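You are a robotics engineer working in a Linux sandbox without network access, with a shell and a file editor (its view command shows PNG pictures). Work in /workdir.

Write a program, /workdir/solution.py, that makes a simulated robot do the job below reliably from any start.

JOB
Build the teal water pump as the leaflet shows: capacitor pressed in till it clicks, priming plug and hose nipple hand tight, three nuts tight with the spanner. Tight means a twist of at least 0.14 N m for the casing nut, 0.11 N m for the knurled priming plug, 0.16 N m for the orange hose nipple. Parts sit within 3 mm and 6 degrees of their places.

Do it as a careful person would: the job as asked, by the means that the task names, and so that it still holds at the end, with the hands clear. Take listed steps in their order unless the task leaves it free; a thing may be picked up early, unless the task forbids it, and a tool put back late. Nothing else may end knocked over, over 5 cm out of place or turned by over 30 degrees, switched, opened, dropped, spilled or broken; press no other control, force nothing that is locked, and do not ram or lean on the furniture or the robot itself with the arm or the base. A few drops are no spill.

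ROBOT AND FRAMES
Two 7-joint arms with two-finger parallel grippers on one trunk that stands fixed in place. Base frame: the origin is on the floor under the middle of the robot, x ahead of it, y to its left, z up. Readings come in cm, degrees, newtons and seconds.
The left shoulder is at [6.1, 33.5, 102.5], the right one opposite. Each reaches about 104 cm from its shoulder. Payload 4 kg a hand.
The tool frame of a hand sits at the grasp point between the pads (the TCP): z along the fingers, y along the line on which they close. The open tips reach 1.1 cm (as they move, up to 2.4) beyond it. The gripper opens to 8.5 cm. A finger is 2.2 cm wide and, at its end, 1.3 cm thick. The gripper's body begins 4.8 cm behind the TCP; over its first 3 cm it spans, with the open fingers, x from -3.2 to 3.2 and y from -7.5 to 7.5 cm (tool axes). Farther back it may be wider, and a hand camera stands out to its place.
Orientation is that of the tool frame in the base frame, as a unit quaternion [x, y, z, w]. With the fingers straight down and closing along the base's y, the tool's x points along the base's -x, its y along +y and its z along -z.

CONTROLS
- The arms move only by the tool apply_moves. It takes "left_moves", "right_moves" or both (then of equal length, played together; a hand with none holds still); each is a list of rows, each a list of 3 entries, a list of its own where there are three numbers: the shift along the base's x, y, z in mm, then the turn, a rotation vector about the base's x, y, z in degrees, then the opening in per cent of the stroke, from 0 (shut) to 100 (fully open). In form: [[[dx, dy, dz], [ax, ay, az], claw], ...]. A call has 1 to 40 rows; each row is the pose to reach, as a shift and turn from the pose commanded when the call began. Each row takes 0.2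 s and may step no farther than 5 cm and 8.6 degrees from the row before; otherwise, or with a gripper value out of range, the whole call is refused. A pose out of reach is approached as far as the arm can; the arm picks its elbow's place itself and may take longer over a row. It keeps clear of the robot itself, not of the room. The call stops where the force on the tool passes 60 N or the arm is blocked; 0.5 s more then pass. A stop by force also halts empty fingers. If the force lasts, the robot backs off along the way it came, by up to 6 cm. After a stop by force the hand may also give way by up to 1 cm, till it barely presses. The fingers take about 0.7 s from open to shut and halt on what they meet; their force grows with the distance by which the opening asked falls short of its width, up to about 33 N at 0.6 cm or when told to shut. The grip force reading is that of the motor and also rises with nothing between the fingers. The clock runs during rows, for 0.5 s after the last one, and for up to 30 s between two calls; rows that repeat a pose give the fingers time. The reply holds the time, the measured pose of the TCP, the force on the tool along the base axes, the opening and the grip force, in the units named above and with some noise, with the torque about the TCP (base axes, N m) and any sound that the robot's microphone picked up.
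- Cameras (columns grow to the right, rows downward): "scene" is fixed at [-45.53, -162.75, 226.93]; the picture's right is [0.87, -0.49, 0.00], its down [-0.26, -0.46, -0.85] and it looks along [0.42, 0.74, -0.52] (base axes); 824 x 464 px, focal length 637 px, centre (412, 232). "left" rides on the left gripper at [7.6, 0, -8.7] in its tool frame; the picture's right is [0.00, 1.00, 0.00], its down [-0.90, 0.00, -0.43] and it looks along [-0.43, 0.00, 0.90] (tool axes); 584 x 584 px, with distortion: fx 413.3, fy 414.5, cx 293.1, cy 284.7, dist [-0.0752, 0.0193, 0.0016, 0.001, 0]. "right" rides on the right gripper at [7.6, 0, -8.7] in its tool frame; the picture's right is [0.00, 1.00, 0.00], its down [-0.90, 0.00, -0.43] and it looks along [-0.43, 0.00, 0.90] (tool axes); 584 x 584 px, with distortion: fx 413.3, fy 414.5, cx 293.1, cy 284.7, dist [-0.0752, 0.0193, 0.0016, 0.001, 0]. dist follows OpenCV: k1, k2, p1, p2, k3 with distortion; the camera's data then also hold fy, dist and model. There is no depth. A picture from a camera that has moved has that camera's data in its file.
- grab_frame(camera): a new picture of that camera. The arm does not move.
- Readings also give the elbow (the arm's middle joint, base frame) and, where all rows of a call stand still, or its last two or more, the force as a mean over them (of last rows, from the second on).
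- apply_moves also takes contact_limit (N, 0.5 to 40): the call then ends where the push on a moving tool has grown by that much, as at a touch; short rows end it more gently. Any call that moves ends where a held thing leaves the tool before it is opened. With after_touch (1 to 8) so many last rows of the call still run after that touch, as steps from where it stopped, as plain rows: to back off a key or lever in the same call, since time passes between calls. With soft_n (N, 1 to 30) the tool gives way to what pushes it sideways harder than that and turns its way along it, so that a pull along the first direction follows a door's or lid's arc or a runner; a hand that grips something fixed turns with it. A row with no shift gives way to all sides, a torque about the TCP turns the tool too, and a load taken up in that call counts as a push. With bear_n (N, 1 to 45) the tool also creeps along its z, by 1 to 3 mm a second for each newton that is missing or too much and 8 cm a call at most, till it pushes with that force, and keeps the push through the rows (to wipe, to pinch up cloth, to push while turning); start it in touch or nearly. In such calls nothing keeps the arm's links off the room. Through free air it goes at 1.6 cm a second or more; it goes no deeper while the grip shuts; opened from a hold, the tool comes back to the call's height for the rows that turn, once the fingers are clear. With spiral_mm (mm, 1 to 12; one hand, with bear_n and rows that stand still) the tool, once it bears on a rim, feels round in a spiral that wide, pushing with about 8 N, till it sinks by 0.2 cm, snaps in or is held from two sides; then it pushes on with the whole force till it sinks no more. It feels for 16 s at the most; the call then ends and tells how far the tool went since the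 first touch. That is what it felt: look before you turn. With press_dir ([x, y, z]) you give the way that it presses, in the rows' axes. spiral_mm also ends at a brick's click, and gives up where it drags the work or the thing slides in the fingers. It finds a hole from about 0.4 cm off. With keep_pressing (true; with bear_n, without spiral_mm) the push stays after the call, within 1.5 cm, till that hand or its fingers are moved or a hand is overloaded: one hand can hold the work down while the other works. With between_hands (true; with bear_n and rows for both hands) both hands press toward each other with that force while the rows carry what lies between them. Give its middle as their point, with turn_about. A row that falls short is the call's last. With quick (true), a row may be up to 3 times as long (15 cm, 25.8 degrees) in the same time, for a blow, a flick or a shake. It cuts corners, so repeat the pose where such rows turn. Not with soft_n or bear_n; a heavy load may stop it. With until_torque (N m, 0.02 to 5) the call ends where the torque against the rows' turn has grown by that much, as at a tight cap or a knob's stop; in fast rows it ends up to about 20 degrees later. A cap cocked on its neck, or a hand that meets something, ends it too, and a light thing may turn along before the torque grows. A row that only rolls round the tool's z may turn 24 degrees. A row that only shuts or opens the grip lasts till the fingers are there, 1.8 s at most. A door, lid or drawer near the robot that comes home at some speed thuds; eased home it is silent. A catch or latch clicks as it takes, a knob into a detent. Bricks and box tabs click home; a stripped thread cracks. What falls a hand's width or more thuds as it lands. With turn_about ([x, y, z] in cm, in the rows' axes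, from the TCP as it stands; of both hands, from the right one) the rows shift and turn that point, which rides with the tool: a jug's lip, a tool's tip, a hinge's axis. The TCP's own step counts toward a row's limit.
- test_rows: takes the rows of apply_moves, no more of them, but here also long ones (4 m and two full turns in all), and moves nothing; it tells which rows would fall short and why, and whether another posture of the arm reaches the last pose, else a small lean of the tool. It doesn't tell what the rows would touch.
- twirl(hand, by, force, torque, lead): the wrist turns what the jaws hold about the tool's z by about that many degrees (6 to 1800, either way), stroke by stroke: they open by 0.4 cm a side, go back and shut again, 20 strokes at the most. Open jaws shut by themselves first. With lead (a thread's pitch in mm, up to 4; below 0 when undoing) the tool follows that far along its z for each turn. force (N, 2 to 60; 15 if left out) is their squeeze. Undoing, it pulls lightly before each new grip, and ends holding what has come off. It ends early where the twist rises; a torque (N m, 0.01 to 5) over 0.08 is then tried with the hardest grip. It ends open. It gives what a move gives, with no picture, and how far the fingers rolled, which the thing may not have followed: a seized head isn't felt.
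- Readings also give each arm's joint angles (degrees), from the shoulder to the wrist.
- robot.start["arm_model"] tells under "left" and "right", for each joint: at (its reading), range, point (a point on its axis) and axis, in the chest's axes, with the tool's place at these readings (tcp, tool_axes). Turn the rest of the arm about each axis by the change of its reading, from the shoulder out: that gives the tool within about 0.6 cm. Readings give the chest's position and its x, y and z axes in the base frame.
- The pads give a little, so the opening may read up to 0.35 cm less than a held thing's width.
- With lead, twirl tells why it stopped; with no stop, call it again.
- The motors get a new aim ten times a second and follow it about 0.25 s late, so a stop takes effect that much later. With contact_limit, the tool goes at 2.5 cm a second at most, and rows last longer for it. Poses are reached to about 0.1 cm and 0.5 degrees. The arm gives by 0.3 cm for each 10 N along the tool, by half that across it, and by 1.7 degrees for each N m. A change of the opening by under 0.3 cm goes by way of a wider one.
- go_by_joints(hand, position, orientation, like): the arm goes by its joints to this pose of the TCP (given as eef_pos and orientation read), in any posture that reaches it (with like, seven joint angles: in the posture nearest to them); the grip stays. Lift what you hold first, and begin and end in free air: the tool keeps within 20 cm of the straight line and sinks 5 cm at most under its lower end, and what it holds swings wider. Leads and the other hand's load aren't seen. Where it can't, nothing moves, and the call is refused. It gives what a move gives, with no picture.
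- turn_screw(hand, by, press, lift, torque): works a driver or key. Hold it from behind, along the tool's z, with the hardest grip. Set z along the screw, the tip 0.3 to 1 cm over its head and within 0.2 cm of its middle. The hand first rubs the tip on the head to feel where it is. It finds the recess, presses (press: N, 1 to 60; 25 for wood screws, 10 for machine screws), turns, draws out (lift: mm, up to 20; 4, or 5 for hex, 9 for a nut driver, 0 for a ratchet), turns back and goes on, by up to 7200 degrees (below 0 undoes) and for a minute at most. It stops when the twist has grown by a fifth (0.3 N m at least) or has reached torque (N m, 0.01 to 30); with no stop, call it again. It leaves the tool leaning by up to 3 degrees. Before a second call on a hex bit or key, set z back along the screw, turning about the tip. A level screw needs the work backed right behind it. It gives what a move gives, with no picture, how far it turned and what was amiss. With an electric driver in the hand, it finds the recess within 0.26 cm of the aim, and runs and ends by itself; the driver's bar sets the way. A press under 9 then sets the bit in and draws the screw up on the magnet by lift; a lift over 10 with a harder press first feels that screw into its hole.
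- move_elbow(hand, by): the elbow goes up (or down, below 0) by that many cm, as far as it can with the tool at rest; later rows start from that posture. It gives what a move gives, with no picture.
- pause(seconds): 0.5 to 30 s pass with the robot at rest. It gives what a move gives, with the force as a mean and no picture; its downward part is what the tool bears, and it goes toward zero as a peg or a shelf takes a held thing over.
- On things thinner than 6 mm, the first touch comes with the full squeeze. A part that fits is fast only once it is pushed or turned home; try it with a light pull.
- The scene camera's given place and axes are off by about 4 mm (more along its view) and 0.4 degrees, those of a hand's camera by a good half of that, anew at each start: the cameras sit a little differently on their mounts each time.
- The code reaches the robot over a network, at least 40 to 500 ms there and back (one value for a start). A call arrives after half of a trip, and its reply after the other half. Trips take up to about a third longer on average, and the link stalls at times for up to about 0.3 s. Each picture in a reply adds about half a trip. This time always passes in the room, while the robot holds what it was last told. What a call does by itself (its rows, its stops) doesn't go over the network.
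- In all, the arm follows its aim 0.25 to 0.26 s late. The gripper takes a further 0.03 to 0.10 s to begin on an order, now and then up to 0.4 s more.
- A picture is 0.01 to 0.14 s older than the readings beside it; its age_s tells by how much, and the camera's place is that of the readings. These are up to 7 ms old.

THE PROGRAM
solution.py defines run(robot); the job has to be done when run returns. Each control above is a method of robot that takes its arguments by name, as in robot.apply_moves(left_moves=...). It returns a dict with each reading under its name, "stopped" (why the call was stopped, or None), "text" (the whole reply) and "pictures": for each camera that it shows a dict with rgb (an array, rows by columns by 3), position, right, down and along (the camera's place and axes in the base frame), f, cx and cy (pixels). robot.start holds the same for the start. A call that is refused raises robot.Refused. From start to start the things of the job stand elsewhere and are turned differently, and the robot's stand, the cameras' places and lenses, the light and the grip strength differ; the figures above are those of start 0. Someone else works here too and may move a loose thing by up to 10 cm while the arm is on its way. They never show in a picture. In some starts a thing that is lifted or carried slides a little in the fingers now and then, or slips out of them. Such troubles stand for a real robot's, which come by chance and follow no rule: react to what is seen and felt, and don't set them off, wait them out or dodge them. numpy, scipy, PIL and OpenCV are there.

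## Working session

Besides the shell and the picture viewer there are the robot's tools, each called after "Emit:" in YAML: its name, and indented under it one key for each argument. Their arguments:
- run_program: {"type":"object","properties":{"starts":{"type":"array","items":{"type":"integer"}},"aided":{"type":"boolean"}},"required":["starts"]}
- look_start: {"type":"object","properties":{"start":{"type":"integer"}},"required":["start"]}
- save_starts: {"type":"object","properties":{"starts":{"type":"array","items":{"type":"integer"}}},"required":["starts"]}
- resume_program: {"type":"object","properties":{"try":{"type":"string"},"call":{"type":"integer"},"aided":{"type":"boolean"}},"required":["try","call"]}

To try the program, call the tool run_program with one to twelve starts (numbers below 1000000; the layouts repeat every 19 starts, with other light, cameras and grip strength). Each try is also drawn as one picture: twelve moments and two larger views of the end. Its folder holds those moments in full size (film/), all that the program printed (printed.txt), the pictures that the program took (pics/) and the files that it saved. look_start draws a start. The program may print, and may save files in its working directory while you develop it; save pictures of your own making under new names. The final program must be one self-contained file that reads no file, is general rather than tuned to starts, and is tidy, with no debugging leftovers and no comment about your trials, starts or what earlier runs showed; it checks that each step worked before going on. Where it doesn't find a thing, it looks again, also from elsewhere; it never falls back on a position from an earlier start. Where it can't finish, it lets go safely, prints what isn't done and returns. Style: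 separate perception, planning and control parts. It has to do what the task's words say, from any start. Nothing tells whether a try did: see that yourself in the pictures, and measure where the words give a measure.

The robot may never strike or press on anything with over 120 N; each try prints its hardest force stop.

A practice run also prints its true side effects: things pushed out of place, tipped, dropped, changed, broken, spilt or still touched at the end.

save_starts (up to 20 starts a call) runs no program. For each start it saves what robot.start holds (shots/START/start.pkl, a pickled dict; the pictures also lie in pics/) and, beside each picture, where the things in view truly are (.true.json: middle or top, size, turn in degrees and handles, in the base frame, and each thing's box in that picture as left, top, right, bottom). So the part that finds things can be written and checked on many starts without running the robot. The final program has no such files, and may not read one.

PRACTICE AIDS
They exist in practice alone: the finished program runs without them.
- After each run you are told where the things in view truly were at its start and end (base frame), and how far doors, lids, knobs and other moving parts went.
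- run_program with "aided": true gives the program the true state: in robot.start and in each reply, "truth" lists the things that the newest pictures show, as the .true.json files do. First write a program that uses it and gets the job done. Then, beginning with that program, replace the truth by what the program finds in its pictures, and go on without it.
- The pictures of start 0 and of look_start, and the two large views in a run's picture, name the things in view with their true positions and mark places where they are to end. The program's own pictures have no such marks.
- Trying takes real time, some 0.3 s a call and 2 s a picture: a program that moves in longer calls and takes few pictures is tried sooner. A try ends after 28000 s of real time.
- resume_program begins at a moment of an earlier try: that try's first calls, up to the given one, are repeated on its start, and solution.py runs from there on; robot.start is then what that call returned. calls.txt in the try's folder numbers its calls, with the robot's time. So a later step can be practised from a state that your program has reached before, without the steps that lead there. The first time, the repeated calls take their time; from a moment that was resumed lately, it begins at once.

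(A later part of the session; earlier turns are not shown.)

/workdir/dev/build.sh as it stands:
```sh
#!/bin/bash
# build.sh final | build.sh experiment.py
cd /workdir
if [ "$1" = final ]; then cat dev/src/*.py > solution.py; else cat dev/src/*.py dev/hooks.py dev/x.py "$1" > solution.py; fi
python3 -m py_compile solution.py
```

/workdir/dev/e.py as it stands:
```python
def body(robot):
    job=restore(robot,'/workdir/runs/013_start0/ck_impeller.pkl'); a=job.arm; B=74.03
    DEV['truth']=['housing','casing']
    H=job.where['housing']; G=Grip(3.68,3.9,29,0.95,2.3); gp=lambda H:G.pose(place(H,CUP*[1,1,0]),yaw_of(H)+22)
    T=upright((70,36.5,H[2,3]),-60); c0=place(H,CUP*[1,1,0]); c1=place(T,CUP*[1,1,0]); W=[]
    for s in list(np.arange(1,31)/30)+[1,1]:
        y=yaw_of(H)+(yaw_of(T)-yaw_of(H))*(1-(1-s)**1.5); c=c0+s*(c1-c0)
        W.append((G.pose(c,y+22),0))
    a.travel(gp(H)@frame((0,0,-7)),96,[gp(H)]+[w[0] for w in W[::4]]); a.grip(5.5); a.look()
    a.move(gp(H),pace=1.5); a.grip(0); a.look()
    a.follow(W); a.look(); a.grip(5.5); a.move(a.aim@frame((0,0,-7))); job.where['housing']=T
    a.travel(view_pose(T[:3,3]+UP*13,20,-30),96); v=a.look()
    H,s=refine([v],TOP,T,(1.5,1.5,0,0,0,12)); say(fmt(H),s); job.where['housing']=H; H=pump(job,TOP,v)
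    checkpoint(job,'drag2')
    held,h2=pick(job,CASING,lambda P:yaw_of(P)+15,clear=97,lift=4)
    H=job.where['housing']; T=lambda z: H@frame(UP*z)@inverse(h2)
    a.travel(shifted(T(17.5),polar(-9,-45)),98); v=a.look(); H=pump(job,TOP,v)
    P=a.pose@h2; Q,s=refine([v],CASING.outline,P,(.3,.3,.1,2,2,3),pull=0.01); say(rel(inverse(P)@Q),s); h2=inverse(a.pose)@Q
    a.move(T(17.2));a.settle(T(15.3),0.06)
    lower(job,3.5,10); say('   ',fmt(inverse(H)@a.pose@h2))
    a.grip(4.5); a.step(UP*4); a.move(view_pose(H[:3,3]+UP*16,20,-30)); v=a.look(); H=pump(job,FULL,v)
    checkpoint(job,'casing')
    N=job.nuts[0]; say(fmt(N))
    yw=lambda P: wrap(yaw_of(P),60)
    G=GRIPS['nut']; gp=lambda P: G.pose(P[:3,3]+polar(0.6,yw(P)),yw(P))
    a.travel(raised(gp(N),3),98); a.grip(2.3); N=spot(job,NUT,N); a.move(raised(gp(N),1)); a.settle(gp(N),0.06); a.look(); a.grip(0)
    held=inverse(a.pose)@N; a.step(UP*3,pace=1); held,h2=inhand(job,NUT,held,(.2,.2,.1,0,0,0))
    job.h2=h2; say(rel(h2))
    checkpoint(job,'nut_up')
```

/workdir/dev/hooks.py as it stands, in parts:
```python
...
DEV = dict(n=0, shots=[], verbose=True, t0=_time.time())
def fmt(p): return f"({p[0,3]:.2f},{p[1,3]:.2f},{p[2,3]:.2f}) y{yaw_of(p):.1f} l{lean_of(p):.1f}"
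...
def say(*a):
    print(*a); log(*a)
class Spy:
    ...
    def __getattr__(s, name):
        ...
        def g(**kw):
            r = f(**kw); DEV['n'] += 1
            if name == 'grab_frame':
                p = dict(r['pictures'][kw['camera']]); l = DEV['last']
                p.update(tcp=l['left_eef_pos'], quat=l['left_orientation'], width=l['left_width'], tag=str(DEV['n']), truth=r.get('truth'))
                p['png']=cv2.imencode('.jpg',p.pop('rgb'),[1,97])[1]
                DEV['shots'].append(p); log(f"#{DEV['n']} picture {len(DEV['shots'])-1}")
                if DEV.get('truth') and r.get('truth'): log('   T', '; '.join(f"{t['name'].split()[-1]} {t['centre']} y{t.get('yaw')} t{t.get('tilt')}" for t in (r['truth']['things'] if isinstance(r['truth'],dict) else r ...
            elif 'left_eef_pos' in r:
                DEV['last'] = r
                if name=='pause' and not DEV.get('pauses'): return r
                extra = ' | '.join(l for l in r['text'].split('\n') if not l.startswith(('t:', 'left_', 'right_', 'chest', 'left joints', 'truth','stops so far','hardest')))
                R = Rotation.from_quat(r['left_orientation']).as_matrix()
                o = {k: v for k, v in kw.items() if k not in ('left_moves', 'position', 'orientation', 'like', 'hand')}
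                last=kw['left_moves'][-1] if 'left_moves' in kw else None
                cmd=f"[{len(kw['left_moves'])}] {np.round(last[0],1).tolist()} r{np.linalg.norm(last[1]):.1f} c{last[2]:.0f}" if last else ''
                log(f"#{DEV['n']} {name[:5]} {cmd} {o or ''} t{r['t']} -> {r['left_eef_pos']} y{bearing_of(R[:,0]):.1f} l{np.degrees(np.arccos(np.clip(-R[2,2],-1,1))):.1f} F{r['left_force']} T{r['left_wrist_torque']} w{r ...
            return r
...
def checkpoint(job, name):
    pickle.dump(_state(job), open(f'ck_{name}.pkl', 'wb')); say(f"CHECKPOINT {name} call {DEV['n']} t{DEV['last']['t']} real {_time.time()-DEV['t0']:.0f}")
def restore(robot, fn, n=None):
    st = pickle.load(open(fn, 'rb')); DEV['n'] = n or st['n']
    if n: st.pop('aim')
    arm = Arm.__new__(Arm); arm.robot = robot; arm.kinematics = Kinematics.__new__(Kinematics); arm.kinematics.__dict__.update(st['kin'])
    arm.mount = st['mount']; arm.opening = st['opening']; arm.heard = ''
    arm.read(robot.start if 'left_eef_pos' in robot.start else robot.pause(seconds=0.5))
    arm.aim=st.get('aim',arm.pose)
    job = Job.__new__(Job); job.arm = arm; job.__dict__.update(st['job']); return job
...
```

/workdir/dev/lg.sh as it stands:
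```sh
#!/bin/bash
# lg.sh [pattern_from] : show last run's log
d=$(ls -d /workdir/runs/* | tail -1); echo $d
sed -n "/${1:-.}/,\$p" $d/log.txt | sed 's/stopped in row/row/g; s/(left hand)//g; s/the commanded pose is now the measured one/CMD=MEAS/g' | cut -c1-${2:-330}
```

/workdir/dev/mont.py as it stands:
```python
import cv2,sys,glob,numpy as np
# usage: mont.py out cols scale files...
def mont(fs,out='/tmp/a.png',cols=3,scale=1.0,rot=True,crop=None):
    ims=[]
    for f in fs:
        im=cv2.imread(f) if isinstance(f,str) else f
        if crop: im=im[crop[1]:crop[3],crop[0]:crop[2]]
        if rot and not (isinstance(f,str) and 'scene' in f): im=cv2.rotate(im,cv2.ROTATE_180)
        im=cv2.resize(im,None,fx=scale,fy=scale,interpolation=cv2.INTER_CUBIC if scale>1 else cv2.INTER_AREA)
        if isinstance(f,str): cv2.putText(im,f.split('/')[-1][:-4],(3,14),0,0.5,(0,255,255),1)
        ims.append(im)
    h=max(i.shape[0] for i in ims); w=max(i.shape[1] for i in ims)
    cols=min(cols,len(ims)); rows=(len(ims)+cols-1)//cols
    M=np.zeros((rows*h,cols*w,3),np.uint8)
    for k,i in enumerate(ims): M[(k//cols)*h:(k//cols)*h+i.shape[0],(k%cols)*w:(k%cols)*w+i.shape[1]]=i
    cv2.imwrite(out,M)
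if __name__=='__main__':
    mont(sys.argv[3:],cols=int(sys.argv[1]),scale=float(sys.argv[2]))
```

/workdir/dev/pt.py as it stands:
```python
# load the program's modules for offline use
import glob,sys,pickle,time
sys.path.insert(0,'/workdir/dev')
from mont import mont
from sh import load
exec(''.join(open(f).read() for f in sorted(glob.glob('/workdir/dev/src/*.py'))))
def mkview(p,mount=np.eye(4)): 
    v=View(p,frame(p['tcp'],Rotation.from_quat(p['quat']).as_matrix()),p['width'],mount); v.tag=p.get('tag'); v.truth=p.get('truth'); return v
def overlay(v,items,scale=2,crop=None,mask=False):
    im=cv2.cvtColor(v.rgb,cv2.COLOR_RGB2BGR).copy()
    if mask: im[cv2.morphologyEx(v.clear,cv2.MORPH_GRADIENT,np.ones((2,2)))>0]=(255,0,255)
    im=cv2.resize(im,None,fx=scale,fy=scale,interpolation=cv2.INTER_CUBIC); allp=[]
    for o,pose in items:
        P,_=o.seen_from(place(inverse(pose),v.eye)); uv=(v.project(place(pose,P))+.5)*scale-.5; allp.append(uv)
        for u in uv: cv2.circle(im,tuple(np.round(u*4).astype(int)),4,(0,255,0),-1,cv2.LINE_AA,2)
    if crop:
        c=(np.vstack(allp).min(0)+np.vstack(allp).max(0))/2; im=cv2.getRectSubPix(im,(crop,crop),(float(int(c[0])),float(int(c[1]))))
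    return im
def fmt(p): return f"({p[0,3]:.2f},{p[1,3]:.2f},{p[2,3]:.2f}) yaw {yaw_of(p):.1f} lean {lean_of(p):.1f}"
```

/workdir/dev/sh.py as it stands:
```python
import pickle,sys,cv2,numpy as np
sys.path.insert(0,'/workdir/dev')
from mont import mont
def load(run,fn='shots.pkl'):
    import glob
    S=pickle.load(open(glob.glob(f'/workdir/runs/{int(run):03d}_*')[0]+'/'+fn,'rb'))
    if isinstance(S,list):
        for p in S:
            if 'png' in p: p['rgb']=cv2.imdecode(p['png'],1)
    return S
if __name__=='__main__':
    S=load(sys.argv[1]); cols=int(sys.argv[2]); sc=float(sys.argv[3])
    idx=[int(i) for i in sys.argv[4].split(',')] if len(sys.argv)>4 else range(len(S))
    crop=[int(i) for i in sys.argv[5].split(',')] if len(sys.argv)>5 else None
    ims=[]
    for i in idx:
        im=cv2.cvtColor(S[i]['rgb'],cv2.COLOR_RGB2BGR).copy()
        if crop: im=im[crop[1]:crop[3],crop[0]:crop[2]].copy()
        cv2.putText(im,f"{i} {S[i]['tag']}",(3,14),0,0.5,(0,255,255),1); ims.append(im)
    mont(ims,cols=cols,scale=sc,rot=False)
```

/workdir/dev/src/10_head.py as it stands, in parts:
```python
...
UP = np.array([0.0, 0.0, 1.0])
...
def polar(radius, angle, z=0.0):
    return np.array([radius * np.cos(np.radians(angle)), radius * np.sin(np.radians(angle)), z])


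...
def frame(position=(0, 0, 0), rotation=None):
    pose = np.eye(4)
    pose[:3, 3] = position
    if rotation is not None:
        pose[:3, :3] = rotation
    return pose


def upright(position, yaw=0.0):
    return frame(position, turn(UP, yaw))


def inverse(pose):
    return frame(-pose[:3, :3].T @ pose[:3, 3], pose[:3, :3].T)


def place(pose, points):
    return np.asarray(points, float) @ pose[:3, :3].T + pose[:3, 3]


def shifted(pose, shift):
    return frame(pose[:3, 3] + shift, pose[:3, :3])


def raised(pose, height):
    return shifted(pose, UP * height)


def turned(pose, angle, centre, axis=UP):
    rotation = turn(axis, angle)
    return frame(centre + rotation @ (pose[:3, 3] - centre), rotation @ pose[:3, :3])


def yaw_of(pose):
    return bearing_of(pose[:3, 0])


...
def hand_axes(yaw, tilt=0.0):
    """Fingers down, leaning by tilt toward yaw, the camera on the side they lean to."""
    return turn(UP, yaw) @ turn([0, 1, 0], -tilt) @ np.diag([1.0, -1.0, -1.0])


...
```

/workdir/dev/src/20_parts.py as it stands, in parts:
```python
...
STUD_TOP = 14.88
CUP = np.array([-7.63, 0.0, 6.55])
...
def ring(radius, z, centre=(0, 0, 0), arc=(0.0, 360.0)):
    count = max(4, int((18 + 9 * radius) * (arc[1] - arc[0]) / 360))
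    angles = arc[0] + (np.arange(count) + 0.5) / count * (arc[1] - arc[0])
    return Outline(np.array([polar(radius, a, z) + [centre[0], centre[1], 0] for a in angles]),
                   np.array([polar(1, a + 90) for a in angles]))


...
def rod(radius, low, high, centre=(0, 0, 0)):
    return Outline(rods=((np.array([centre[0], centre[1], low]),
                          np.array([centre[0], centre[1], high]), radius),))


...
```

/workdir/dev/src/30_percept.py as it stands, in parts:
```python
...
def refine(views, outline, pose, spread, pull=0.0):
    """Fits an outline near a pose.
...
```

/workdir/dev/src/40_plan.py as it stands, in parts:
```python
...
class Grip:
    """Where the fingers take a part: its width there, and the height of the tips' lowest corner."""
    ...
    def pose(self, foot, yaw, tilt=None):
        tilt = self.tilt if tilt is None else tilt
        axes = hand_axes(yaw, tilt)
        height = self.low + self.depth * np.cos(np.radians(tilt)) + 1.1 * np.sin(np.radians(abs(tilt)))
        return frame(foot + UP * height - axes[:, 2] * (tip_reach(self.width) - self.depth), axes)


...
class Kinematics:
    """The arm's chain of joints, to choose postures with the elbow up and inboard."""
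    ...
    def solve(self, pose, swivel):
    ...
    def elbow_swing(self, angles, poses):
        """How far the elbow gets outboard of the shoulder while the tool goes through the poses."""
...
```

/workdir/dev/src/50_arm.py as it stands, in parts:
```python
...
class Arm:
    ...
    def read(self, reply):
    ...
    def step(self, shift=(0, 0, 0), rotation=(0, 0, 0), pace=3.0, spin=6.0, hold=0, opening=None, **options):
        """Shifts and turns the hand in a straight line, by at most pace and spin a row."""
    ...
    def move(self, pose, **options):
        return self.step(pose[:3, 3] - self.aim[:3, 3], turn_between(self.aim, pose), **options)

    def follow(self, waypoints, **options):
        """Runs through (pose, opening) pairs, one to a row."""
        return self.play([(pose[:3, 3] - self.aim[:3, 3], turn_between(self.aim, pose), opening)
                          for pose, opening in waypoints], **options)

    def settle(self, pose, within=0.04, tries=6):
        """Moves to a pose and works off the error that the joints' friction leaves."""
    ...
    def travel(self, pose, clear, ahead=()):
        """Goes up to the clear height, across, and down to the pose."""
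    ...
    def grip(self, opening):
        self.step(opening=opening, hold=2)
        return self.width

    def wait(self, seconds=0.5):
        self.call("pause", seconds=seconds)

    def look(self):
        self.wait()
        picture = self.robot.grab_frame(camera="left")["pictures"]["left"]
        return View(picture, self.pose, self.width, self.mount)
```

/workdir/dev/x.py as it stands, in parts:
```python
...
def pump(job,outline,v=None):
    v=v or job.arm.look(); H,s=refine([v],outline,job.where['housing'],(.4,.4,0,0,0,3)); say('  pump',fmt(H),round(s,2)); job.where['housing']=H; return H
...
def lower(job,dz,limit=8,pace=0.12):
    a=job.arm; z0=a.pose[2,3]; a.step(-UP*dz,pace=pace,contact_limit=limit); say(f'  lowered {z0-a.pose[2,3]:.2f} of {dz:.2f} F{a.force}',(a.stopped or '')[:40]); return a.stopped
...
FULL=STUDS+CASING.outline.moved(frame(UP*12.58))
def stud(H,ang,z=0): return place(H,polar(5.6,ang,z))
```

```bash
cd /workdir; cat > /tmp/t.py <<'E'
exec(open('dev/pt.py').read())
s=pickle.load(open('shots/0/start.pkl','rb')); K=Kinematics(s['arm_model']['left'],np.array(s['chest position']))
H=upright((73.7,30.3,74),0)
for tilt in (20,25,29):
  for y0,y1 in ((22,-38),(0,-38),(0,-30),(-15,-35)):
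    G=Grip(3.68,3.9,tilt,0.95,2.3)
    T=upright((70,36.5,74),-60); c0=place(H,CUP*[1,1,0]); c1=place(T,CUP*[1,1,0])
    W=[G.pose(c0+s*(c1-c0),y0+(y1-y0)*s) for s in np.linspace(0,1,6)]
    out=[]
    for sw in (10,20,30,40,50,60):
        q=K.solve(raised(W[0],15),sw)
        out.append(None if q is None else round(K.elbow_swing(q,W),1))
    print(tilt,y0,y1,out,place(W[-1],[0,0,-31]).round(1))
E
python3 /tmp/t.py
```

```text
20 22 -38 [np.float64(20.7), np.float64(18.5), np.float64(16.0), np.float64(13.1), np.float64(9.4), np.float64(4.8)] [ 57.5  49.9 109.6]
20 0 -38 [np.float64(16.6), np.float64(13.9), np.float64(10.9), np.float64(7.5), np.float64(3.7), np.float64(-0.4)] [ 57.5  49.9 109.6]
20 0 -30 [np.float64(14.8), np.float64(12.3), np.float64(9.5), np.float64(6.1), np.float64(2.3), np.float64(-1.7)] [ 56.6  48.6 109.6]
20 -15 -35 [np.float64(12.6), np.float64(9.8), np.float64(6.8), np.float64(3.5), np.float64(0.0), np.float64(-3.3)] [ 57.1  49.5 109.6]
25 22 -38 [np.float64(25.7), np.float64(23.9), np.float64(21.8), np.float64(19.2), np.float64(15.8), np.float64(10.6)] [ 55.4  51.5 108.5]
25 0 -38 [np.float64(20.6), np.float64(18.1), np.float64(15.1), np.float64(11.2), np.float64(6.2), np.float64(1.0)] [ 55.4  51.5 108.5]
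25 0 -30 [np.float64(18.7), np.float64(16.3), np.float64(13.6), np.float64(9.9), np.float64(4.9), np.float64(-0.4)] [ 54.3  49.9 108.5]
25 -15 -35 [np.float64(15.4), np.float64(12.4), np.float64(8.9), np.float64(5.0), np.float64(1.1), np.float64(-2.5)] [ 55.   51.  108.5]
29 22 -38 [np.float64(29.9), np.float64(28.5), np.float64(26.6), np.float64(24.5), np.float64(21.8), np.float64(17.9)] [ 53.8  52.8 107.6]
29 0 -38 [np.float64(24.2), np.float64(21.9), np.float64(19.1), np.float64(15.2), np.float64(7.9), np.float64(1.1)] [ 53.8  52.8 107.6]
29 0 -30 [np.float64(22.0), np.float64(19.9), np.float64(17.5), np.float64(13.9), np.float64(6.7), np.float64(-0.4)] [ 52.6  51.  107.6]
29 -15 -35 [np.float64(17.7), np.float64(14.4), np.float64(10.1), np.float64(5.4), np.float64(1.3), np.float64(-2.2)] [ 53.3  52.1 107.6]
```

```bash
cd /workdir; python3 - <<'E'
s=open('/workdir/dev/e.py').read()
s=s.replace('3.9,29,','3.9,28,').replace('yaw_of(H)+22)','yaw_of(H)-3)').replace('G.pose(c,y+22)','G.pose(c,-3+y*0.6)')
open('/workdir/dev/e.py','w').write(s)
E
dev/build.sh dev/e.py
```

```text
(no output)
```

Emit:
resume_program:
  try: "013_start0"
  call: 285
  aided: true

```text
start 0: the program ran to its end; ended at 527 s after 63 calls; force stops 0; side effects: pm nut is still touched; picture: runs/016_start0/film.png
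truly, at the start (base frame, cm): teal pump housing middle [74.6, 29.9, 81.4], turned -90.0 degrees; pump rotor middle [80.2, 56.5, 82.3], turned -95.0 degrees; pump bearing middle [57.4, 43.0, 75.5], turned -96.0 degrees; end shield middle [74.0, 43.7, 75.3], turned -87.0 degrees; red gasket middle [58.3, 52.1, 76.1], turned -96.0 degrees; shaft seal middle [56.8, 37.0, 75.7], turned -96.0 degrees; brass impeller middle [56.1, 30.0, 75.7], turned -96.0 degrees; teal pump casing middle [80.5, 14.8, 77.1], turned -101.0 degrees; pump capacitor middle [68.5, 6.2, 78.7], turned -90.0 degrees; casing nut middle [60.9, 19.8, 75.5], turned -82.0 degrees; casing nut middle [61.5, 15.3, 75.5], turned -82.0 degrees; casing nut middle [62.1, 10.8, 75.5], turned -82.0 degrees; knurled priming plug middle [68.5, 19.9, 76.1], turned -90.0 degrees; orange hose nipple middle [68.5, 13.5, 77.2], turned -90.0 degrees; pump parts board middle [57.3, 42.2, 75.0], turned -96.0 degrees; spanner middle [55.3, 9.4, 75.8], turned -92.0 degrees
truly, at the end (base frame, cm): teal pump housing middle [70.8, 37.6, 81.4], turned -138.0 degrees; teal pump casing middle [71.9, 35.3, 89.7], turned -138.0 degrees; pump capacitor middle [66.6, 42.2, 81.3], turned -138.0 degrees; casing nut middle [60.9, 19.8, 75.5], turned -82.0 degrees; casing nut middle [61.5, 15.3, 78.4], turned -81.0 degrees; casing nut middle [62.1, 10.8, 75.5], turned -82.0 degrees; knurled priming plug middle [68.5, 19.9, 76.1], turned -90.0 degrees; orange hose nipple middle [68.5, 13.5, 77.2], turned -90.0 degrees; nut holder middle [61.5, 15.3, 74.7], turned -82.0 degrees; fittings holder middle [68.5, 12.7, 74.9], turned -90.0 degrees; spanner middle [55.3, 9.4, 75.8], turned -92.0 degrees; spanner rest middle [55.3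, 9.4, 74.8], turned -92.0 degrees; red test lead middle [62.4, -5.2, 74.2]; red plug middle [75.5, -7.2, 74.6], turned -90.0 degrees; pump parts board middle [57.3, 42.2, 75.0], turned -96.0 degrees; yellow test lead middle [62.4, -13.2, 74.2]
(71.72,36.52,74.06) y-47.9 l0.0 0.5036966174661787
  pump (71.72,36.51,74.06) y-47.9 l0.0 0.51
CHECKPOINT drag2 call 304 t459.1 real 67
  spot casing (79.64,15.73,74.06) y-10.7 l0.0 0.69
  inhand casing d [-0.02  0.05 -0.04] [-0.  0.  0.] 0.59 prior score [0.44] w 3.47
  pump (71.71,36.51,74.06) y-47.8 l0.0 0.48
p[ 0.01 -0.03 -0.01] r[-0.  -0.3  0. ] 0.5946314360289813
  lowered 2.68 of 3.50 F[ 0.8  0.4 -4.4] stopped in row 30 (left hand): the force
    (-0.01,0.09,12.55) y-0.1 l0.1
  pump (71.78,36.55,74.06) y-47.9 l0.0 0.55
CHECKPOINT casing call 332 t506.0 real 126
(61.52,15.26,75.24) y8.4 l0.0
  spot nut (61.55,15.25,75.24) y8.8 l0.0 0.73
  inhand nut d [-0.06  0.01  0.02] [0.  0.  0.1] 0.62 prior score [0.33] w 1.27
p[-0.71 -0.01  2.52] r[-1.799e+02  1.000e-01 -2.000e-01]
CHECKPOINT nut_up call 348 t526.8 real 146
real 146 calls 348
```

```bash
cd /workdir; dev/lg.sh . 220 | grep -v "^   T"
```

```text
/workdir/runs/016_start0
#286 apply [1] [-0.5,0.1,10.7] r0.4 c76  t431.3 -> [70.45,30.35,95.91] y-0.2 l25.2 F[-0.1,0.6,-0.4] T[-0.04,-0.01,0.0] w6.56 g0.1 q3,4=9,83 e30 
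#287 go_by   t434.4 -> [62.18,30.64,95.95] y-3.7 l27.9 F[0.7,0.3,0.0] T[-0.01,0.03,-0.05] w6.56 g0.1 q3,4=57,104 e19 
#288 apply [4] [0.0,0.0,-93.1] r0.0 c76  t435.8 -> [62.29,30.61,86.52] y-3.7 l27.9 F[-0.6,-0.4,-1.0] T[0.03,-0.02,0.05] w6.56 g0.2 q3,4=43,110 e21 
#289 apply [3] [0.0,0.0,0.0] r0.0 c65  t437.6 -> [62.3,30.63,86.62] y-3.7 l27.9 F[0.2,-0.9,0.4] T[0.01,0.01,-0.06] w5.58 g0.0 q3,4=43,110 e21 
#291 picture 0
#292 apply [5] [32.8,-2.0,-61.8] r0.0 c65  t440.3 -> [65.45,30.43,80.49] y-3.7 l27.8 F[0.3,0.4,0.2] T[-0.02,0.0,0.01] w5.58 g0.0 q3,4=35,106 e21 
#293 apply [3] [0.0,0.0,0.0] r0.0 c0  t441.8 -> [65.44,30.43,80.5] y-3.7 l27.8 F[0.2,-0.3,0.0] T[-0.07,-0.05,-0.21] w3.66 g32.8 q3,4=35,106 e21 
#295 picture 1
#296 apply [32] [2.1,131.0,0.0] r35.5 c0  t450.0 -> [65.82,42.87,80.5] y-39.1 l28.4 F[0.4,-6.2,-0.2] T[-0.23,0.0,-0.01] w3.63 g32.8 q3,4=31,91 e36 
#298 picture 2
#299 apply [3] [0.0,0.0,0.0] r0.0 c65  t453.0 -> [65.82,42.88,80.5] y-39.1 l28.2 F[0.5,-0.6,0.1] T[0.01,0.0,-0.01] w5.55 g0.2 q3,4=31,91 e36 
#300 apply [3] [-25.3,21.6,61.6] r0.0 c65  t454.2 -> [63.22,45.55,86.76] y-38.8 l28.2 F[0.0,0.0,0.6] T[0.02,0.01,0.02] w5.55 g0.1 q3,4=33,92 e36 
#301 apply [4] [0.0,0.0,92.4] r0.0 c65  t455.6 -> [63.21,45.54,96.06] y-38.9 l28.1 F[-0.3,0.3,0.3] T[0.01,0.04,-0.01] w5.55 g0.0 q3,4=38,86 e35 
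#302 go_by   t458.0 -> [67.33,38.05,96.05] y-30.0 l25.5 F[0.4,-0.3,0.2] T[0.02,0.05,-0.03] w5.55 g0.0 q3,4=11,84 e37 
#304 picture 3
(71.72,36.52,74.06) y-47.9 l0.0 0.5036966174661787
  pump (71.72,36.51,74.06) y-47.9 l0.0 0.51
CHECKPOINT drag2 call 304 t459.1 real 67
#305 apply [1] [0.3,0.2,10.0] r0.2 c65  t460.2 -> [67.31,38.07,96.95] y-30.0 l25.5 F[0.0,0.1,0.0] T[-0.01,0.01,0.0] w5.55 g0.1 q3,4=11,83 e36 
#306 go_by   t465.1 -> [78.91,15.62,97.0] y4.1 l22.1 F[-0.1,0.4,-1.0] T[-0.01,0.05,0.0] w5.55 g0.0 q3,4=10,45 e22 
#307 apply [4] [0.0,0.0,-101.7] r0.0 c65  t466.4 -> [78.97,15.62,86.85] y4.1 l22.1 F[-0.1,0.3,0.2] T[-0.01,0.01,0.01] w5.55 g0.0 q3,4=10,56 e21 
#308 apply [3] [0.0,0.0,0.0] r0.0 c60  t468.0 -> [78.95,15.59,86.87] y4.3 l22.1 F[0.0,0.2,-0.1] T[0.01,0.0,-0.01] w5.11 g0.1 q3,4=10,56 e21 
#310 picture 4
  spot casing (79.64,15.73,74.06) y-10.7 l0.0 0.69
#311 apply [4] [0.4,0.1,-46.5] r0.0 c60  t470.7 -> [78.96,15.55,82.19] y4.1 l22.1 F[-0.6,0.3,0.4] T[-0.01,0.0,0.01] w5.11 g0.1 q3,4=10,58 e21 
#312 apply [4] [0.0,0.0,-10.0] r0.0 c60  t472.1 -> [79.01,15.53,81.21] y4.3 l22.1 F[0.0,0.2,-0.2] T[-0.01,0.01,-0.01] w5.11 g0.1 q3,4=10,58 e21 
#313 apply [4] [-0.2,0.9,-0.2] r0.3 c60  t473.5 -> [79.01,15.67,81.13] y4.7 l21.7 F[-0.1,0.2,0.3] T[0.0,0.01,0.01] w5.11 g0.1 q3,4=10,58 e20 
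#314 apply [4] [-0.2,0.0,0.3] r0.5 c60  t474.9 -> [79.01,15.71,81.19] y3.9 l22.1 F[0.4,0.0,-0.3] T[0.0,0.01,0.03] w5.11 g0.0 q3,4=10,58 e21 
#315 apply [4] [-0.2,-0.2,-0.1] r0.6 c60  t476.3 -> [78.98,15.69,81.17] y4.1 l22.1 F[0.2,-0.4,0.0] T[0.03,0.02,0.04] w5.11 g0.1 q3,4=10,59 e21 
#316 apply [3] [0.0,0.0,0.0] r0.0 c0  t477.9 -> [78.99,15.73,81.2] y4.7 l22.1 F[0.9,-0.8,0.5] T[0.17,-0.12,-0.13] w3.47 g33.0 q3,4=10,59 e21 
#317 apply [4] [0.0,0.0,40.0] r0.0 c0  t479.2 -> [78.91,15.7,85.16] y4.7 l22.0 F[-0.1,0.3,-7.8] T[0.08,0.05,0.04] w3.47 g33.1 q3,4=10,57 e21 
#319 picture 5
  inhand casing d [-0.02  0.05 -0.04] [-0.  0.  0.] 0.59 prior score [0.44] w 3.47
#320 apply [5] [0.0,-0.6,128.2] r0.3 c0  t483.1 -> [78.94,15.57,98.09] y4.6 l22.0 F[0.6,0.1,-7.3] T[0.03,0.07,0.03] w3.47 g32.6 q3,4=10,43 e23 
#321 go_by   t488.3 -> [64.88,43.14,98.81] y-32.5 l21.9 F[0.5,0.1,-6.8] T[0.09,0.01,0.02] w3.47 g32.8 q3,4=20,78 e36 
#323 picture 6
  pump (71.71,36.51,74.06) y-47.8 l0.0 0.48
p[ 0.01 -0.03 -0.01] r[-0.  -0.3  0. ] 0.5946314360289813
#324 apply [4] [63.9,-63.7,-2.8] r0.3 c0  t492.2 -> [71.07,36.95,98.44] y-32.5 l22.0 F[-0.9,0.0,-6.5] T[0.06,0.01,-0.02] w3.47 g32.5 q3,4=20,68 e34 
#325 apply [5] [0.0,0.0,-19.0] r0.0 c0  t493.8 -> [71.13,36.87,96.52] y-32.5 l22.0 F[0.3,0.5,-7.7] T[0.07,0.03,0.02] w3.47 g32.8 q3,4=19,70 e34 
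#326 apply [4] [0.5,-0.1,0.2] r0.0 c0  t495.1 -> [71.19,36.87,96.48] y-32.5 l22.0 F[-0.3,0.3,-7.5] T[0.07,-0.03,-0.03] w3.47 g32.8 q3,4=19,70 e34 
#327 apply [30] [-0.0,-0.0,-35.0] r0.0 c0 {'contact_limit': 10} t501.7 -> [71.26,36.92,93.8] y-32.6 l22.0 F[0.8,0.4,-4.4] T[-0.01,-0.05,0.01] w3.47 g32.9 q3,4=18,72 e34 row 30 : the force on the tool changed by as much a
  lowered 2.68 of 3.50 F[ 0.8  0.4 -4.4] row 30 : the force
    (-0.01,0.09,12.55) y-0.1 l0.1
#328 apply [3] [0.0,0.0,0.0] r0.0 c53  t503.1 -> [71.21,36.84,93.79] y-32.6 l22.0 F[0.3,0.6,0.2] T[0.0,0.0,0.01] w4.59 g0.1 q3,4=18,72 e34 
#329 apply [2] [0.0,0.0,40.0] r0.0 c53  t504.2 -> [71.2,36.81,97.9] y-32.6 l22.0 F[0.0,-1.1,0.2] T[0.01,0.0,0.0] w4.59 g0.1 q3,4=19,68 e34 
#330 apply [1] [-22.6,11.5,11.3] r4.4 c53  t505.0 -> [69.06,37.98,99.0] y-29.7 l25.4 F[-0.9,-0.2,-0.3] T[0.06,-0.04,0.02] w4.59 g0.0 q3,4=18,76 e35 
#332 picture 7
  pump (71.78,36.55,74.06) y-47.9 l0.0 0.55
CHECKPOINT casing call 332 t506.0 real 126
(61.52,15.26,75.24) y8.4 l0.0
#333 go_by   t511.3 -> [62.11,15.35,97.97] y8.5 l0.3 F[0.1,0.5,-0.4] T[-0.01,-0.03,-0.04] w4.59 g0.0 q3,4=10,59 e23 
#334 apply [6] [0.0,0.0,-172.1] r0.0 c53  t513.1 -> [61.95,15.5,80.66] y8.5 l0.3 F[0.1,0.0,-0.1] T[0.01,0.01,0.0] w4.59 g0.1 q3,4=9,74 e22 
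#335 apply [3] [0.0,0.0,0.0] r0.0 c27  t514.5 -> [61.94,15.51,80.62] y8.5 l0.2 F[0.0,0.1,0.5] T[0.01,0.0,0.02] w2.35 g0.0 q3,4=9,74 e22 
#337 picture 8
  spot nut (61.55,15.25,75.24) y8.8 l0.0 0.73
#338 apply [1] [1.9,-1.5,-18.7] r0.4 c27  t516.6 -> [62.18,15.25,78.82] y8.5 l0.4 F[-0.6,-0.1,0.3] T[-0.01,-0.02,0.02] w2.35 g0.0 q3,4=9,73 e21 
#339 apply [4] [0.0,0.0,-10.0] r0.0 c27  t517.9 -> [62.16,15.26,77.77] y8.5 l0.4 F[-1.1,1.1,-0.3] T[-0.03,-0.01,-0.01] w2.35 g0.1 q3,4=8,73 e21 
#340 apply [4] [-0.1,0.5,0.1] r0.5 c27  t519.3 -> [62.2,15.34,77.85] y8.9 l0.4 F[-0.1,-0.3,0.4] T[-0.02,0.01,-0.02] w2.35 g0.1 q3,4=9,74 e21 
#341 apply [4] [-0.4,0.0,-0.4] r0.4 c27  t520.7 -> [62.12,15.3,77.87] y8.9 l0.2 F[0.3,-0.1,0.1] T[0.01,0.01,-0.02] w2.35 g0.0 q3,4=8,74 e21 
#342 apply [4] [0.1,0.3,-0.5] r0.0 c27  t522.0 -> [62.19,15.37,77.77] y8.9 l0.2 F[-0.8,0.3,0.0] T[0.03,0.0,-0.01] w2.35 g0.0 q3,4=8,74 e21 
#344 picture 9
#345 apply [3] [0.0,0.0,0.0] r0.0 c0  t524.5 -> [62.19,15.37,77.78] y8.9 l0.2 F[-0.3,0.1,0.4] T[-0.03,0.01,-0.02] w1.27 g32.9 q3,4=8,74 e21 
#346 apply [3] [0.0,0.0,30.0] r0.0 c0  t525.7 -> [62.22,15.35,80.73] y8.9 l0.2 F[-0.2,-0.4,-0.5] T[0.01,0.0,0.0] w1.27 g32.9 q3,4=9,72 e21 
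#348 picture 10
  inhand nut d [-0.06  0.01  0.02] [0.  0.  0.1] 0.62 prior score [0.33] w 1.27
p[-0.71 -0.01  2.52] r[-1.799e+02  1.000e-01 -2.000e-01]
CHECKPOINT nut_up call 348 t526.8 real 146
real 146 calls 348
```

```bash
cd /workdir
cat >> dev/x.py <<'E'
def arc(pose,c,a0,a1,n,op,dz=0): return [(raised(turned(pose,a0+(a1-a0)*(k+1)/n,c),dz*(k+1)/n),op) for k in range(n)]
E
cat > dev/e.py <<'E'
def body(robot):
    job=restore(robot,'/workdir/runs/016_start0/ck_nut_up.pkl'); a=job.arm; B=74.03
    DEV['truth']=['nut']; DEV['pauses']=True
    H=job.where['housing']; h2=job.h2; ang=120; out=yaw_of(H)+ang
    def T(z,y):
        axes=hand_axes(y); return frame(stud(H,ang,z)-axes@h2[:3,3],axes)
    a.travel(shifted(T(19.5,out),polar(-1.5,out)),99); v=a.look(); H=pump(job,FULL,v)
    a.move(T(17,out+30)); v=a.look()
    S,s=refine([v],ring(0.3,STUD_TOP)+rod(0.4,13.6,14.7),frame(stud(H,ang)),(.2,.2,0,0,0,0)); say('stud',S[:3,3]-stud(H,ang),s)
    a.settle(T(15.1,out+30),0.03); a.look()
    lower(job,1.0,3,0.05); say(fmt(inverse(H)@a.pose@h2)); a.look()
    checkpoint(job,'nut_on')
    c=place(a.pose,h2[:3,3]); P0=a.aim
    a.follow(arc(P0,c,0,-60,8,0)+arc(P0,c,-60,-60,2,0),bear_n=4); say(fmt(inverse(H)@a.pose@h2)); a.look()
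    a.step(UP*0.25,pace=0.05,hold=3); say('pull',a.force); a.look(); a.step(-UP*0.25,pace=0.1,hold=3)
    for k in range(4):
        P0=turned(a.aim,60,c)
        a.follow([(a.aim,1.9)]+arc(P0,c,-60,0,8,1.9)+[(P0,1.9),(P0,0)]); a.look()
        a.follow(arc(P0,c,0,-60,8,0)+arc(P0,c,-60,-60,2,0),bear_n=4); say(fmt(inverse(H)@a.pose@h2))
    a.look()
E
dev/build.sh dev/e.py
```

```text
(no output)
```

Emit:
resume_program:
  try: "016_start0"
  call: 348
  aided: true

```text
start 0: the program ran to its end; ended at 586 s after 40 calls; force stops 0; side effects: pm casing is still touched; pm nut is still touched; picture: runs/017_start0/film.png
truly, at the start (base frame, cm): teal pump housing middle [74.6, 29.9, 81.4], turned -90.0 degrees; pump rotor middle [80.2, 56.5, 82.3], turned -95.0 degrees; pump bearing middle [57.4, 43.0, 75.5], turned -96.0 degrees; end shield middle [74.0, 43.7, 75.3], turned -87.0 degrees; red gasket middle [58.3, 52.1, 76.1], turned -96.0 degrees; shaft seal middle [56.8, 37.0, 75.7], turned -96.0 degrees; brass impeller middle [56.1, 30.0, 75.7], turned -96.0 degrees; teal pump casing middle [80.5, 14.8, 77.1], turned -101.0 degrees; pump capacitor middle [68.5, 6.2, 78.7], turned -90.0 degrees; casing nut middle [60.9, 19.8, 75.5], turned -82.0 degrees; casing nut middle [61.5, 15.3, 75.5], turned -82.0 degrees; casing nut middle [62.1, 10.8, 75.5], turned -82.0 degrees; knurled priming plug middle [68.5, 19.9, 76.1], turned -90.0 degrees; orange hose nipple middle [68.5, 13.5, 77.2], turned -90.0 degrees; pump parts board middle [57.3, 42.2, 75.0], turned -96.0 degrees; spanner middle [55.3, 9.4, 75.8], turned -92.0 degrees
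truly, at the end (base frame, cm): teal pump housing middle [70.8, 37.6, 81.4], turned -138.0 degrees; end shield middle [72.4, 35.8, 86.1], turned -138.0 degrees; teal pump casing middle [71.9, 35.2, 89.7], turned -138.0 degrees; pump capacitor middle [66.7, 42.2, 81.3], turned -138.0 degrees; casing nut middle [73.5, 41.8, 88.5], turned 72.0 degrees; orange hose nipple middle [68.5, 13.5, 77.2], turned -90.0 degrees; rotor rest middle [80.0, 56.4, 75.3], turned -95.0 degrees; pump parts board middle [57.3, 42.2, 75.0], turned -96.0 degrees; leaflet middle [98.8, 32.6, 87.2], turned -89.0 degrees; fittings holder middle [68.5, 12.7, 74.9], turned -90.0 degrees; spanner middle [55.3, 9.4, 75.8], turned -92.0 degrees; black test lead middle [62.4, -29.2, 74.2]; red test lead middle [62.4, -21.2, 74.2]
  pump (71.82,36.50,74.06) y-47.4 l0.0 0.34
stud [-0.02011465  0.03708505  0.        ] 0.7066837432105099
  lowered 0.73 of 1.00 F[0.7 0.3 0.3] stopped in row 15 (left hand): the force
(-2.79,4.80,14.35) y149.4 l0.4
CHECKPOINT nut_on call 363 t545.2 real 143
(-2.84,4.80,14.32) y89.4 l0.2
pull [0.7 0.3 2.6]
(-2.84,4.70,13.99) y89.9 l0.4
(-2.84,4.72,13.58) y89.2 l0.2
(-2.82,4.83,13.40) y89.8 l0.1
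(-2.83,4.78,13.42) y89.6 l0.2
real 283 calls 388
```

```bash
cd /workdir; dev/lg.sh . 260
```

```text
/workdir/runs/017_start0
#349 apply [7] [0.7,-0.7,182.9] r0.3 c0  t528.0 -> [62.4,15.24,98.92] y9.2 l0.3 F[0.4,0.5,-0.4] T[-0.02,0.02,0.0] w1.28 g32.6 q3,4=10,56 e23 
#350 go_by   t530.8 -> [72.47,41.05,98.97] y72.2 l0.4 F[-0.7,0.0,-0.6] T[0.02,0.03,-0.01] w1.28 g32.6 q3,4=20,21 e36 
#351 apply [2] [7.9,0.9,-29.3] r0.0 c0  t531.7 -> [73.26,41.19,95.98] y72.2 l0.0 F[0.7,1.0,0.2] T[0.0,0.01,0.01] w1.28 g32.3 q3,4=19,24 e36 
#352 pause  {'seconds': 0.5} t532.8 -> [73.26,41.17,96.0] y72.2 l0.2 F[0.5,0.6,0.0] T[0.01,0.01,0.03] w1.28 g32.9 q3,4=19,24 e36 
#353 picture 0
   T nut [73.0, 40.5, 93.7] y-17.0 t0; holder [61.5, 15.3, 74.7] y-82.0 t0
  pump (71.82,36.50,74.06) y-47.4 l0.0 0.34
#354 apply [6] [1.0,14.2,-25.0] r30.0 c0  t535.1 -> [73.43,42.66,93.49] y102.0 l0.1 F[0.4,0.3,-0.3] T[-0.01,0.03,0.03] w1.28 g33.0 q3,4=22,27 e36 
#355 pause  {'seconds': 0.5} t536.1 -> [73.43,42.64,93.53] y101.9 l0.1 F[1.0,-0.1,0.0] T[-0.01,-0.02,0.0] w1.28 g32.6 q3,4=22,27 e36 
#356 picture 1
   T nut [60.9, 19.8, 75.5] y-82.0 t0; nut [73.6, 42.0, 91.3] y12.0 t1; holder [61.5, 15.3, 74.7] y-82.0 t0
stud [-0.02011465  0.03708505  0.        ] 0.7066837432105099
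#357 apply [5] [0.0,0.0,-19.0] r0.0 c0  t538.1 -> [73.42,42.6,91.69] y101.9 l0.1 F[-0.4,0.0,-0.4] T[0.0,-0.01,0.02] w1.28 g32.7 q3,4=22,30 e36 
#358 apply [4] [-0.3,-0.3,-0.1] r0.0 c0  t539.4 -> [73.39,42.54,91.67] y101.9 l0.1 F[0.6,0.3,0.3] T[0.03,-0.03,0.02] w1.28 g32.6 q3,4=22,31 e36 
#359 pause  {'seconds': 0.5} t540.5 -> [73.38,42.54,91.65] y101.9 l0.1 F[-0.1,-0.1,0.3] T[0.02,0.02,0.01] w1.28 g32.9 q3,4=22,31 e36 
#360 picture 2
   T nut [60.9, 19.8, 75.5] y-82.0 t0; nut [73.5, 41.9, 89.4] y12.0 t1; nut [62.1, 10.8, 75.5] y-82.0 t0; holder [61.5, 15.3, 74.7] y-82.0 t0
#361 apply [20] [-0.0,-0.0,-10.0] r0.0 c0 {'contact_limit': 3} t544.2 -> [73.34,42.51,90.92] y101.9 l0.2 F[0.7,0.3,0.3] T[-0.01,0.02,0.02] w1.28 g32.4 q3,4=22,32 e35 row 15 : the force on the tool changed by as much as was asked; the commanded pose now lies on
  lowered 0.73 of 1.00 F[0.7 0.3 0.3] row 15 : the force
(-2.79,4.80,14.35) y149.4 l0.4
#362 pause  {'seconds': 0.5} t545.2 -> [73.34,42.51,90.92] y101.9 l0.2 F[0.7,0.0,-0.3] T[0.0,0.05,0.01] w1.28 g32.9 q3,4=22,32 e35 
#363 picture 3
   T nut [73.5, 41.8, 88.6] y12.0 t0; holder [61.5, 15.3, 74.7] y-82.0 t0
CHECKPOINT nut_on call 363 t545.2 real 143
#364 apply [10] [6.8,-2.4,0.0] r60.0 c0 {'bear_n': 4} t547.9 -> [73.98,42.3,90.89] y41.9 l0.1 F[-2.3,-1.3,3.3] T[-0.03,0.07,0.01] w1.28 g32.8 q3,4=14,29 e37 
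(-2.84,4.80,14.32) y89.4 l0.2
#365 pause  {'seconds': 0.5} t548.9 -> [73.98,42.3,90.89] y41.9 l0.1 F[-2.0,-0.6,4.3] T[-0.02,0.08,-0.02] w1.28 g32.5 q3,4=14,29 e37 
#366 picture 4
   T nut [73.5, 41.8, 88.6] y-48.0 t0
#367 apply [8] [0.0,0.0,2.5] r0.0 c0  t551.2 -> [73.98,42.3,90.89] y42.2 l0.1 F[0.7,0.3,2.6] T[0.0,0.03,-0.03] w1.28 g32.5 q3,4=14,29 e37 
pull [0.7 0.3 2.6]
#368 pause  {'seconds': 0.5} t552.2 -> [73.98,42.3,90.89] y42.2 l0.1 F[0.2,-0.5,2.5] T[0.01,0.03,-0.01] w1.28 g33.1 q3,4=14,29 e37 
#369 picture 5
   T nut [73.5, 41.8, 88.6] y-48.0 t0
#370 apply [6] [-0.0,-0.0,-2.5] r0.0 c0  t554.1 -> [73.98,42.3,90.89] y42.2 l0.3 F[-2.1,0.9,5.0] T[0.01,0.1,-0.02] w1.28 g32.4 q3,4=14,28 e37 
#371 apply [11] [-6.9,1.9,0.0] r60.0 c0  t558.0 -> [73.32,42.43,90.61] y102.2 l0.2 F[-2.0,-0.1,-0.5] T[0.01,0.06,0.02] w1.28 g32.4 q3,4=22,33 e36 
#372 pause  {'seconds': 0.5} t559.1 -> [73.32,42.43,90.61] y102.2 l0.2 F[-1.9,-1.0,0.3] T[0.0,0.06,-0.01] w1.28 g32.9 q3,4=22,33 e36 
#373 picture 6
   T nut [73.5, 41.8, 88.6] y-48.0 t0; holder [61.5, 15.3, 74.7] y-82.0 t0
#374 apply [10] [6.9,-1.9,0.0] r60.0 c0 {'bear_n': 4} t561.7 -> [73.91,42.25,90.56] y42.5 l0.3 F[-5.4,-0.8,3.8] T[0.0,0.22,-0.04] w1.28 g32.9 q3,4=13,29 e37 
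(-2.84,4.70,13.99) y89.9 l0.4
#375 apply [11] [-6.9,1.9,0.0] r60.0 c0  t565.6 -> [73.34,42.42,90.21] y102.3 l0.2 F[-1.3,-0.9,0.3] T[-0.01,0.04,0.0] w1.28 g32.4 q3,4=21,34 e35 
#376 pause  {'seconds': 0.5} t566.6 -> [73.34,42.42,90.21] y102.3 l0.2 F[-1.9,-0.8,0.3] T[0.02,0.03,-0.02] w1.28 g32.5 q3,4=21,34 e35 
#377 picture 7
   T nut [73.5, 41.8, 88.6] y-108.0 t0; holder [61.5, 15.3, 74.7] y-82.0 t0
#378 apply [10] [6.4,-1.2,4.3] r60.1 c0 {'bear_n': 4} t569.3 -> [73.92,42.24,90.15] y41.7 l0.1 F[-6.8,-2.6,3.8] T[-0.01,0.14,-0.03] w1.28 g33.4 q3,4=12,30 e37 
(-2.84,4.72,13.58) y89.2 l0.2
#379 apply [11] [-6.1,1.7,0.0] r60.0 c0  t573.2 -> [73.35,42.5,89.99] y102.2 l0.4 F[-4.0,0.5,4.7] T[0.0,0.05,-0.05] w1.28 g33.1 q3,4=20,33 e36 
#380 pause  {'seconds': 0.5} t574.2 -> [73.36,42.5,89.99] y102.2 l0.4 F[-4.8,0.9,5.3] T[0.03,0.03,-0.06] w1.28 g33.1 q3,4=20,33 e36 
#381 picture 8
   T nut [73.5, 41.8, 88.6] y-168.0 t0; holder [61.5, 15.3, 74.7] y-82.0 t0
#382 apply [10] [6.1,-1.7,0.0] r60.0 c0 {'bear_n': 4} t576.9 -> [74.01,42.32,89.97] y42.3 l0.1 F[-3.6,-1.3,4.4] T[-0.02,0.02,0.05] w1.28 g33.4 q3,4=11,30 e37 
(-2.82,4.83,13.40) y89.8 l0.1
#383 apply [11] [-6.1,1.7,0.0] r60.0 c0  t580.8 -> [73.39,42.44,90.0] y102.1 l0.3 F[-5.0,0.7,4.7] T[-0.03,0.01,-0.03] w1.28 g32.7 q3,4=20,33 e35 
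#384 pause  {'seconds': 0.5} t581.8 -> [73.39,42.44,90.0] y102.1 l0.3 F[-4.3,-0.5,4.9] T[-0.09,-0.05,-0.03] w1.28 g32.4 q3,4=20,33 e35 
#385 picture 9
   T nut [73.5, 41.8, 88.6] y132.0 t0; holder [61.5, 15.3, 74.7] y-82.0 t0
#386 apply [10] [6.1,-1.7,0.0] r60.0 c0 {'bear_n': 4} t584.5 -> [73.97,42.28,89.99] y42.1 l0.1 F[-4.2,0.0,4.4] T[-0.03,0.04,0.02] w1.28 g32.6 q3,4=11,30 e37 
(-2.83,4.78,13.42) y89.6 l0.2
#387 pause  {'seconds': 0.5} t585.5 -> [73.97,42.28,89.99] y42.1 l0.1 F[-2.8,-1.6,4.5] T[-0.02,0.06,0.05] w1.28 g32.9 q3,4=11,30 e37 
#388 picture 10
   T nut [73.5, 41.8, 88.5] y72.0 t0
real 283 calls 388
```

```bash
cd /workdir
sed -i "s/ t{r\['t'\]} -> / t{r['t']} R{_time.time()-DEV['t0']:.0f} -> /" dev/hooks.py
cat >> dev/x.py <<'E'
def twist(a,c): return a.torque[2]+np.cross(a.pose[:3,3]-c,a.force)[2]/100
E
cat > dev/e.py <<'E'
def body(robot):
    job=restore(robot,'/workdir/runs/017_start0/ck_nut_on.pkl'); a=job.arm; B=74.03
    DEV['truth']=['casing nut']; DEV['pauses']=True
    H=job.where['housing']; h2=job.h2
    c=place(a.pose,h2[:3,3]); P0=raised(a.aim,-0.05)
    def cycle(P,rep1,rep2,sh=0.9,op=1.9):
        E=turned(P,-60,c)
        return arc(P,c,0,-60,3,sh)+[(E,sh)]*rep1+[(E,op)]+arc(P,c,-60,0,3,op)+[(P,op)]*rep2+[(P,sh)]
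    n=0
    for rep1,rep2 in ((1,1),(1,0),(0,0),(1,1),(1,1),(1,1)):
        W=[]
        for k in range(4): W+=cycle(raised(P0,-0.0208*n),rep1,rep2); n+=1
        a.follow(W,quick=True); a.look()
    checkpoint(job,'nut24')
    for k in range(14):
        P=raised(P0,-min(0.0208*n,0.62)); n+=1; E=turned(P,-60,c)
        a.follow(arc(P,c,0,-60,8,0.9),until_torque=0.06,turn_about=[float(v) for v in (0,0,0)]); st=a.stopped
        say('twist',round(twist(a,c),3),st); 
        if st: break
        a.follow([(E,1.9)]+arc(P,c,-60,0,3,1.9)+[(P,1.9),(P,0.9)],quick=True)
    a.look(); a.grip(0)
    for k in range(8):
        a.follow(arc(a.aim,c,0,-4,2,0)); a.wait(1.0); say('twist',round(twist(a,c),3),yaw_of(a.pose))
    a.look()
E
dev/build.sh dev/e.py
```

```text
(no output)
```

Emit:
resume_program:
  try: "017_start0"
  call: 363
  aided: true

```text
start 0: the program ran to its end; ended at 714 s after 64 calls; force stops 0; side effects: pm nut is still touched; picture: runs/018_start0/film.png
truly, at the start (base frame, cm): teal pump housing middle [74.6, 29.9, 81.4], turned -90.0 degrees; pump rotor middle [80.2, 56.5, 82.3], turned -95.0 degrees; pump bearing middle [57.4, 43.0, 75.5], turned -96.0 degrees; end shield middle [74.0, 43.7, 75.3], turned -87.0 degrees; red gasket middle [58.3, 52.1, 76.1], turned -96.0 degrees; shaft seal middle [56.8, 37.0, 75.7], turned -96.0 degrees; brass impeller middle [56.1, 30.0, 75.7], turned -96.0 degrees; teal pump casing middle [80.5, 14.8, 77.1], turned -101.0 degrees; pump capacitor middle [68.5, 6.2, 78.7], turned -90.0 degrees; casing nut middle [60.9, 19.8, 75.5], turned -82.0 degrees; casing nut middle [61.5, 15.3, 75.5], turned -82.0 degrees; casing nut middle [62.1, 10.8, 75.5], turned -82.0 degrees; knurled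 priming plug middle [68.5, 19.9, 76.1], turned -90.0 degrees; orange hose nipple middle [68.5, 13.5, 77.2], turned -90.0 degrees; pump parts board middle [57.3, 42.2, 75.0], turned -96.0 degrees; spanner middle [55.3, 9.4, 75.8], turned -92.0 degrees
truly, at the end (base frame, cm): teal pump housing middle [70.8, 37.6, 81.4], turned -138.0 degrees; end shield middle [72.4, 35.8, 86.1], turned -138.0 degrees; teal pump casing middle [71.9, 35.3, 89.8], turned -137.0 degrees; pump capacitor middle [66.7, 42.2, 81.3], turned -138.0 degrees; casing nut middle [73.5, 41.9, 87.9], turned -40.0 degrees; orange hose nipple middle [68.5, 13.5, 77.2], turned -90.0 degrees; rotor rest middle [80.0, 56.4, 75.3], turned -95.0 degrees; pump parts board middle [57.3, 42.2, 75.0], turned -96.0 degrees; leaflet middle [98.8, 32.6, 87.2], turned -89.0 degrees; fittings holder middle [68.5, 12.7, 74.9], turned -90.0 degrees; spanner middle [55.3, 9.4, 75.8], turned -92.0 degrees; black test lead middle [62.4, -29.2, 74.2]; red test lead middle [62.4, -21.2, 74.2]
CHECKPOINT nut24 call 381 t626.4 real 176
twist -0.005 None
twist 0.01 None
twist -0.028 None
twist 0.001 None
twist -0.011 None
twist -0.023 None
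twist 0.014 None
twist -0.003 None
twist 0.027 None
twist -0.02 None
twist 0.033 None
twist 0.019 None
twist 0.043 stopped in row 4 (left hand): the torque grew by the amount asked; the commanded pose is now the measured one
twist 0.083 76.10243791413563
twist 0.022 72.18090064320958
twist 0.055 68.07875248460596
twist 0.044 64.01071491457128
twist 0.092 60.158002001367294
twist 0.025 55.949412351907036
twist 0.053 51.95160978942017
twist 0.055 48.00666129505414
real 407 calls 427
```

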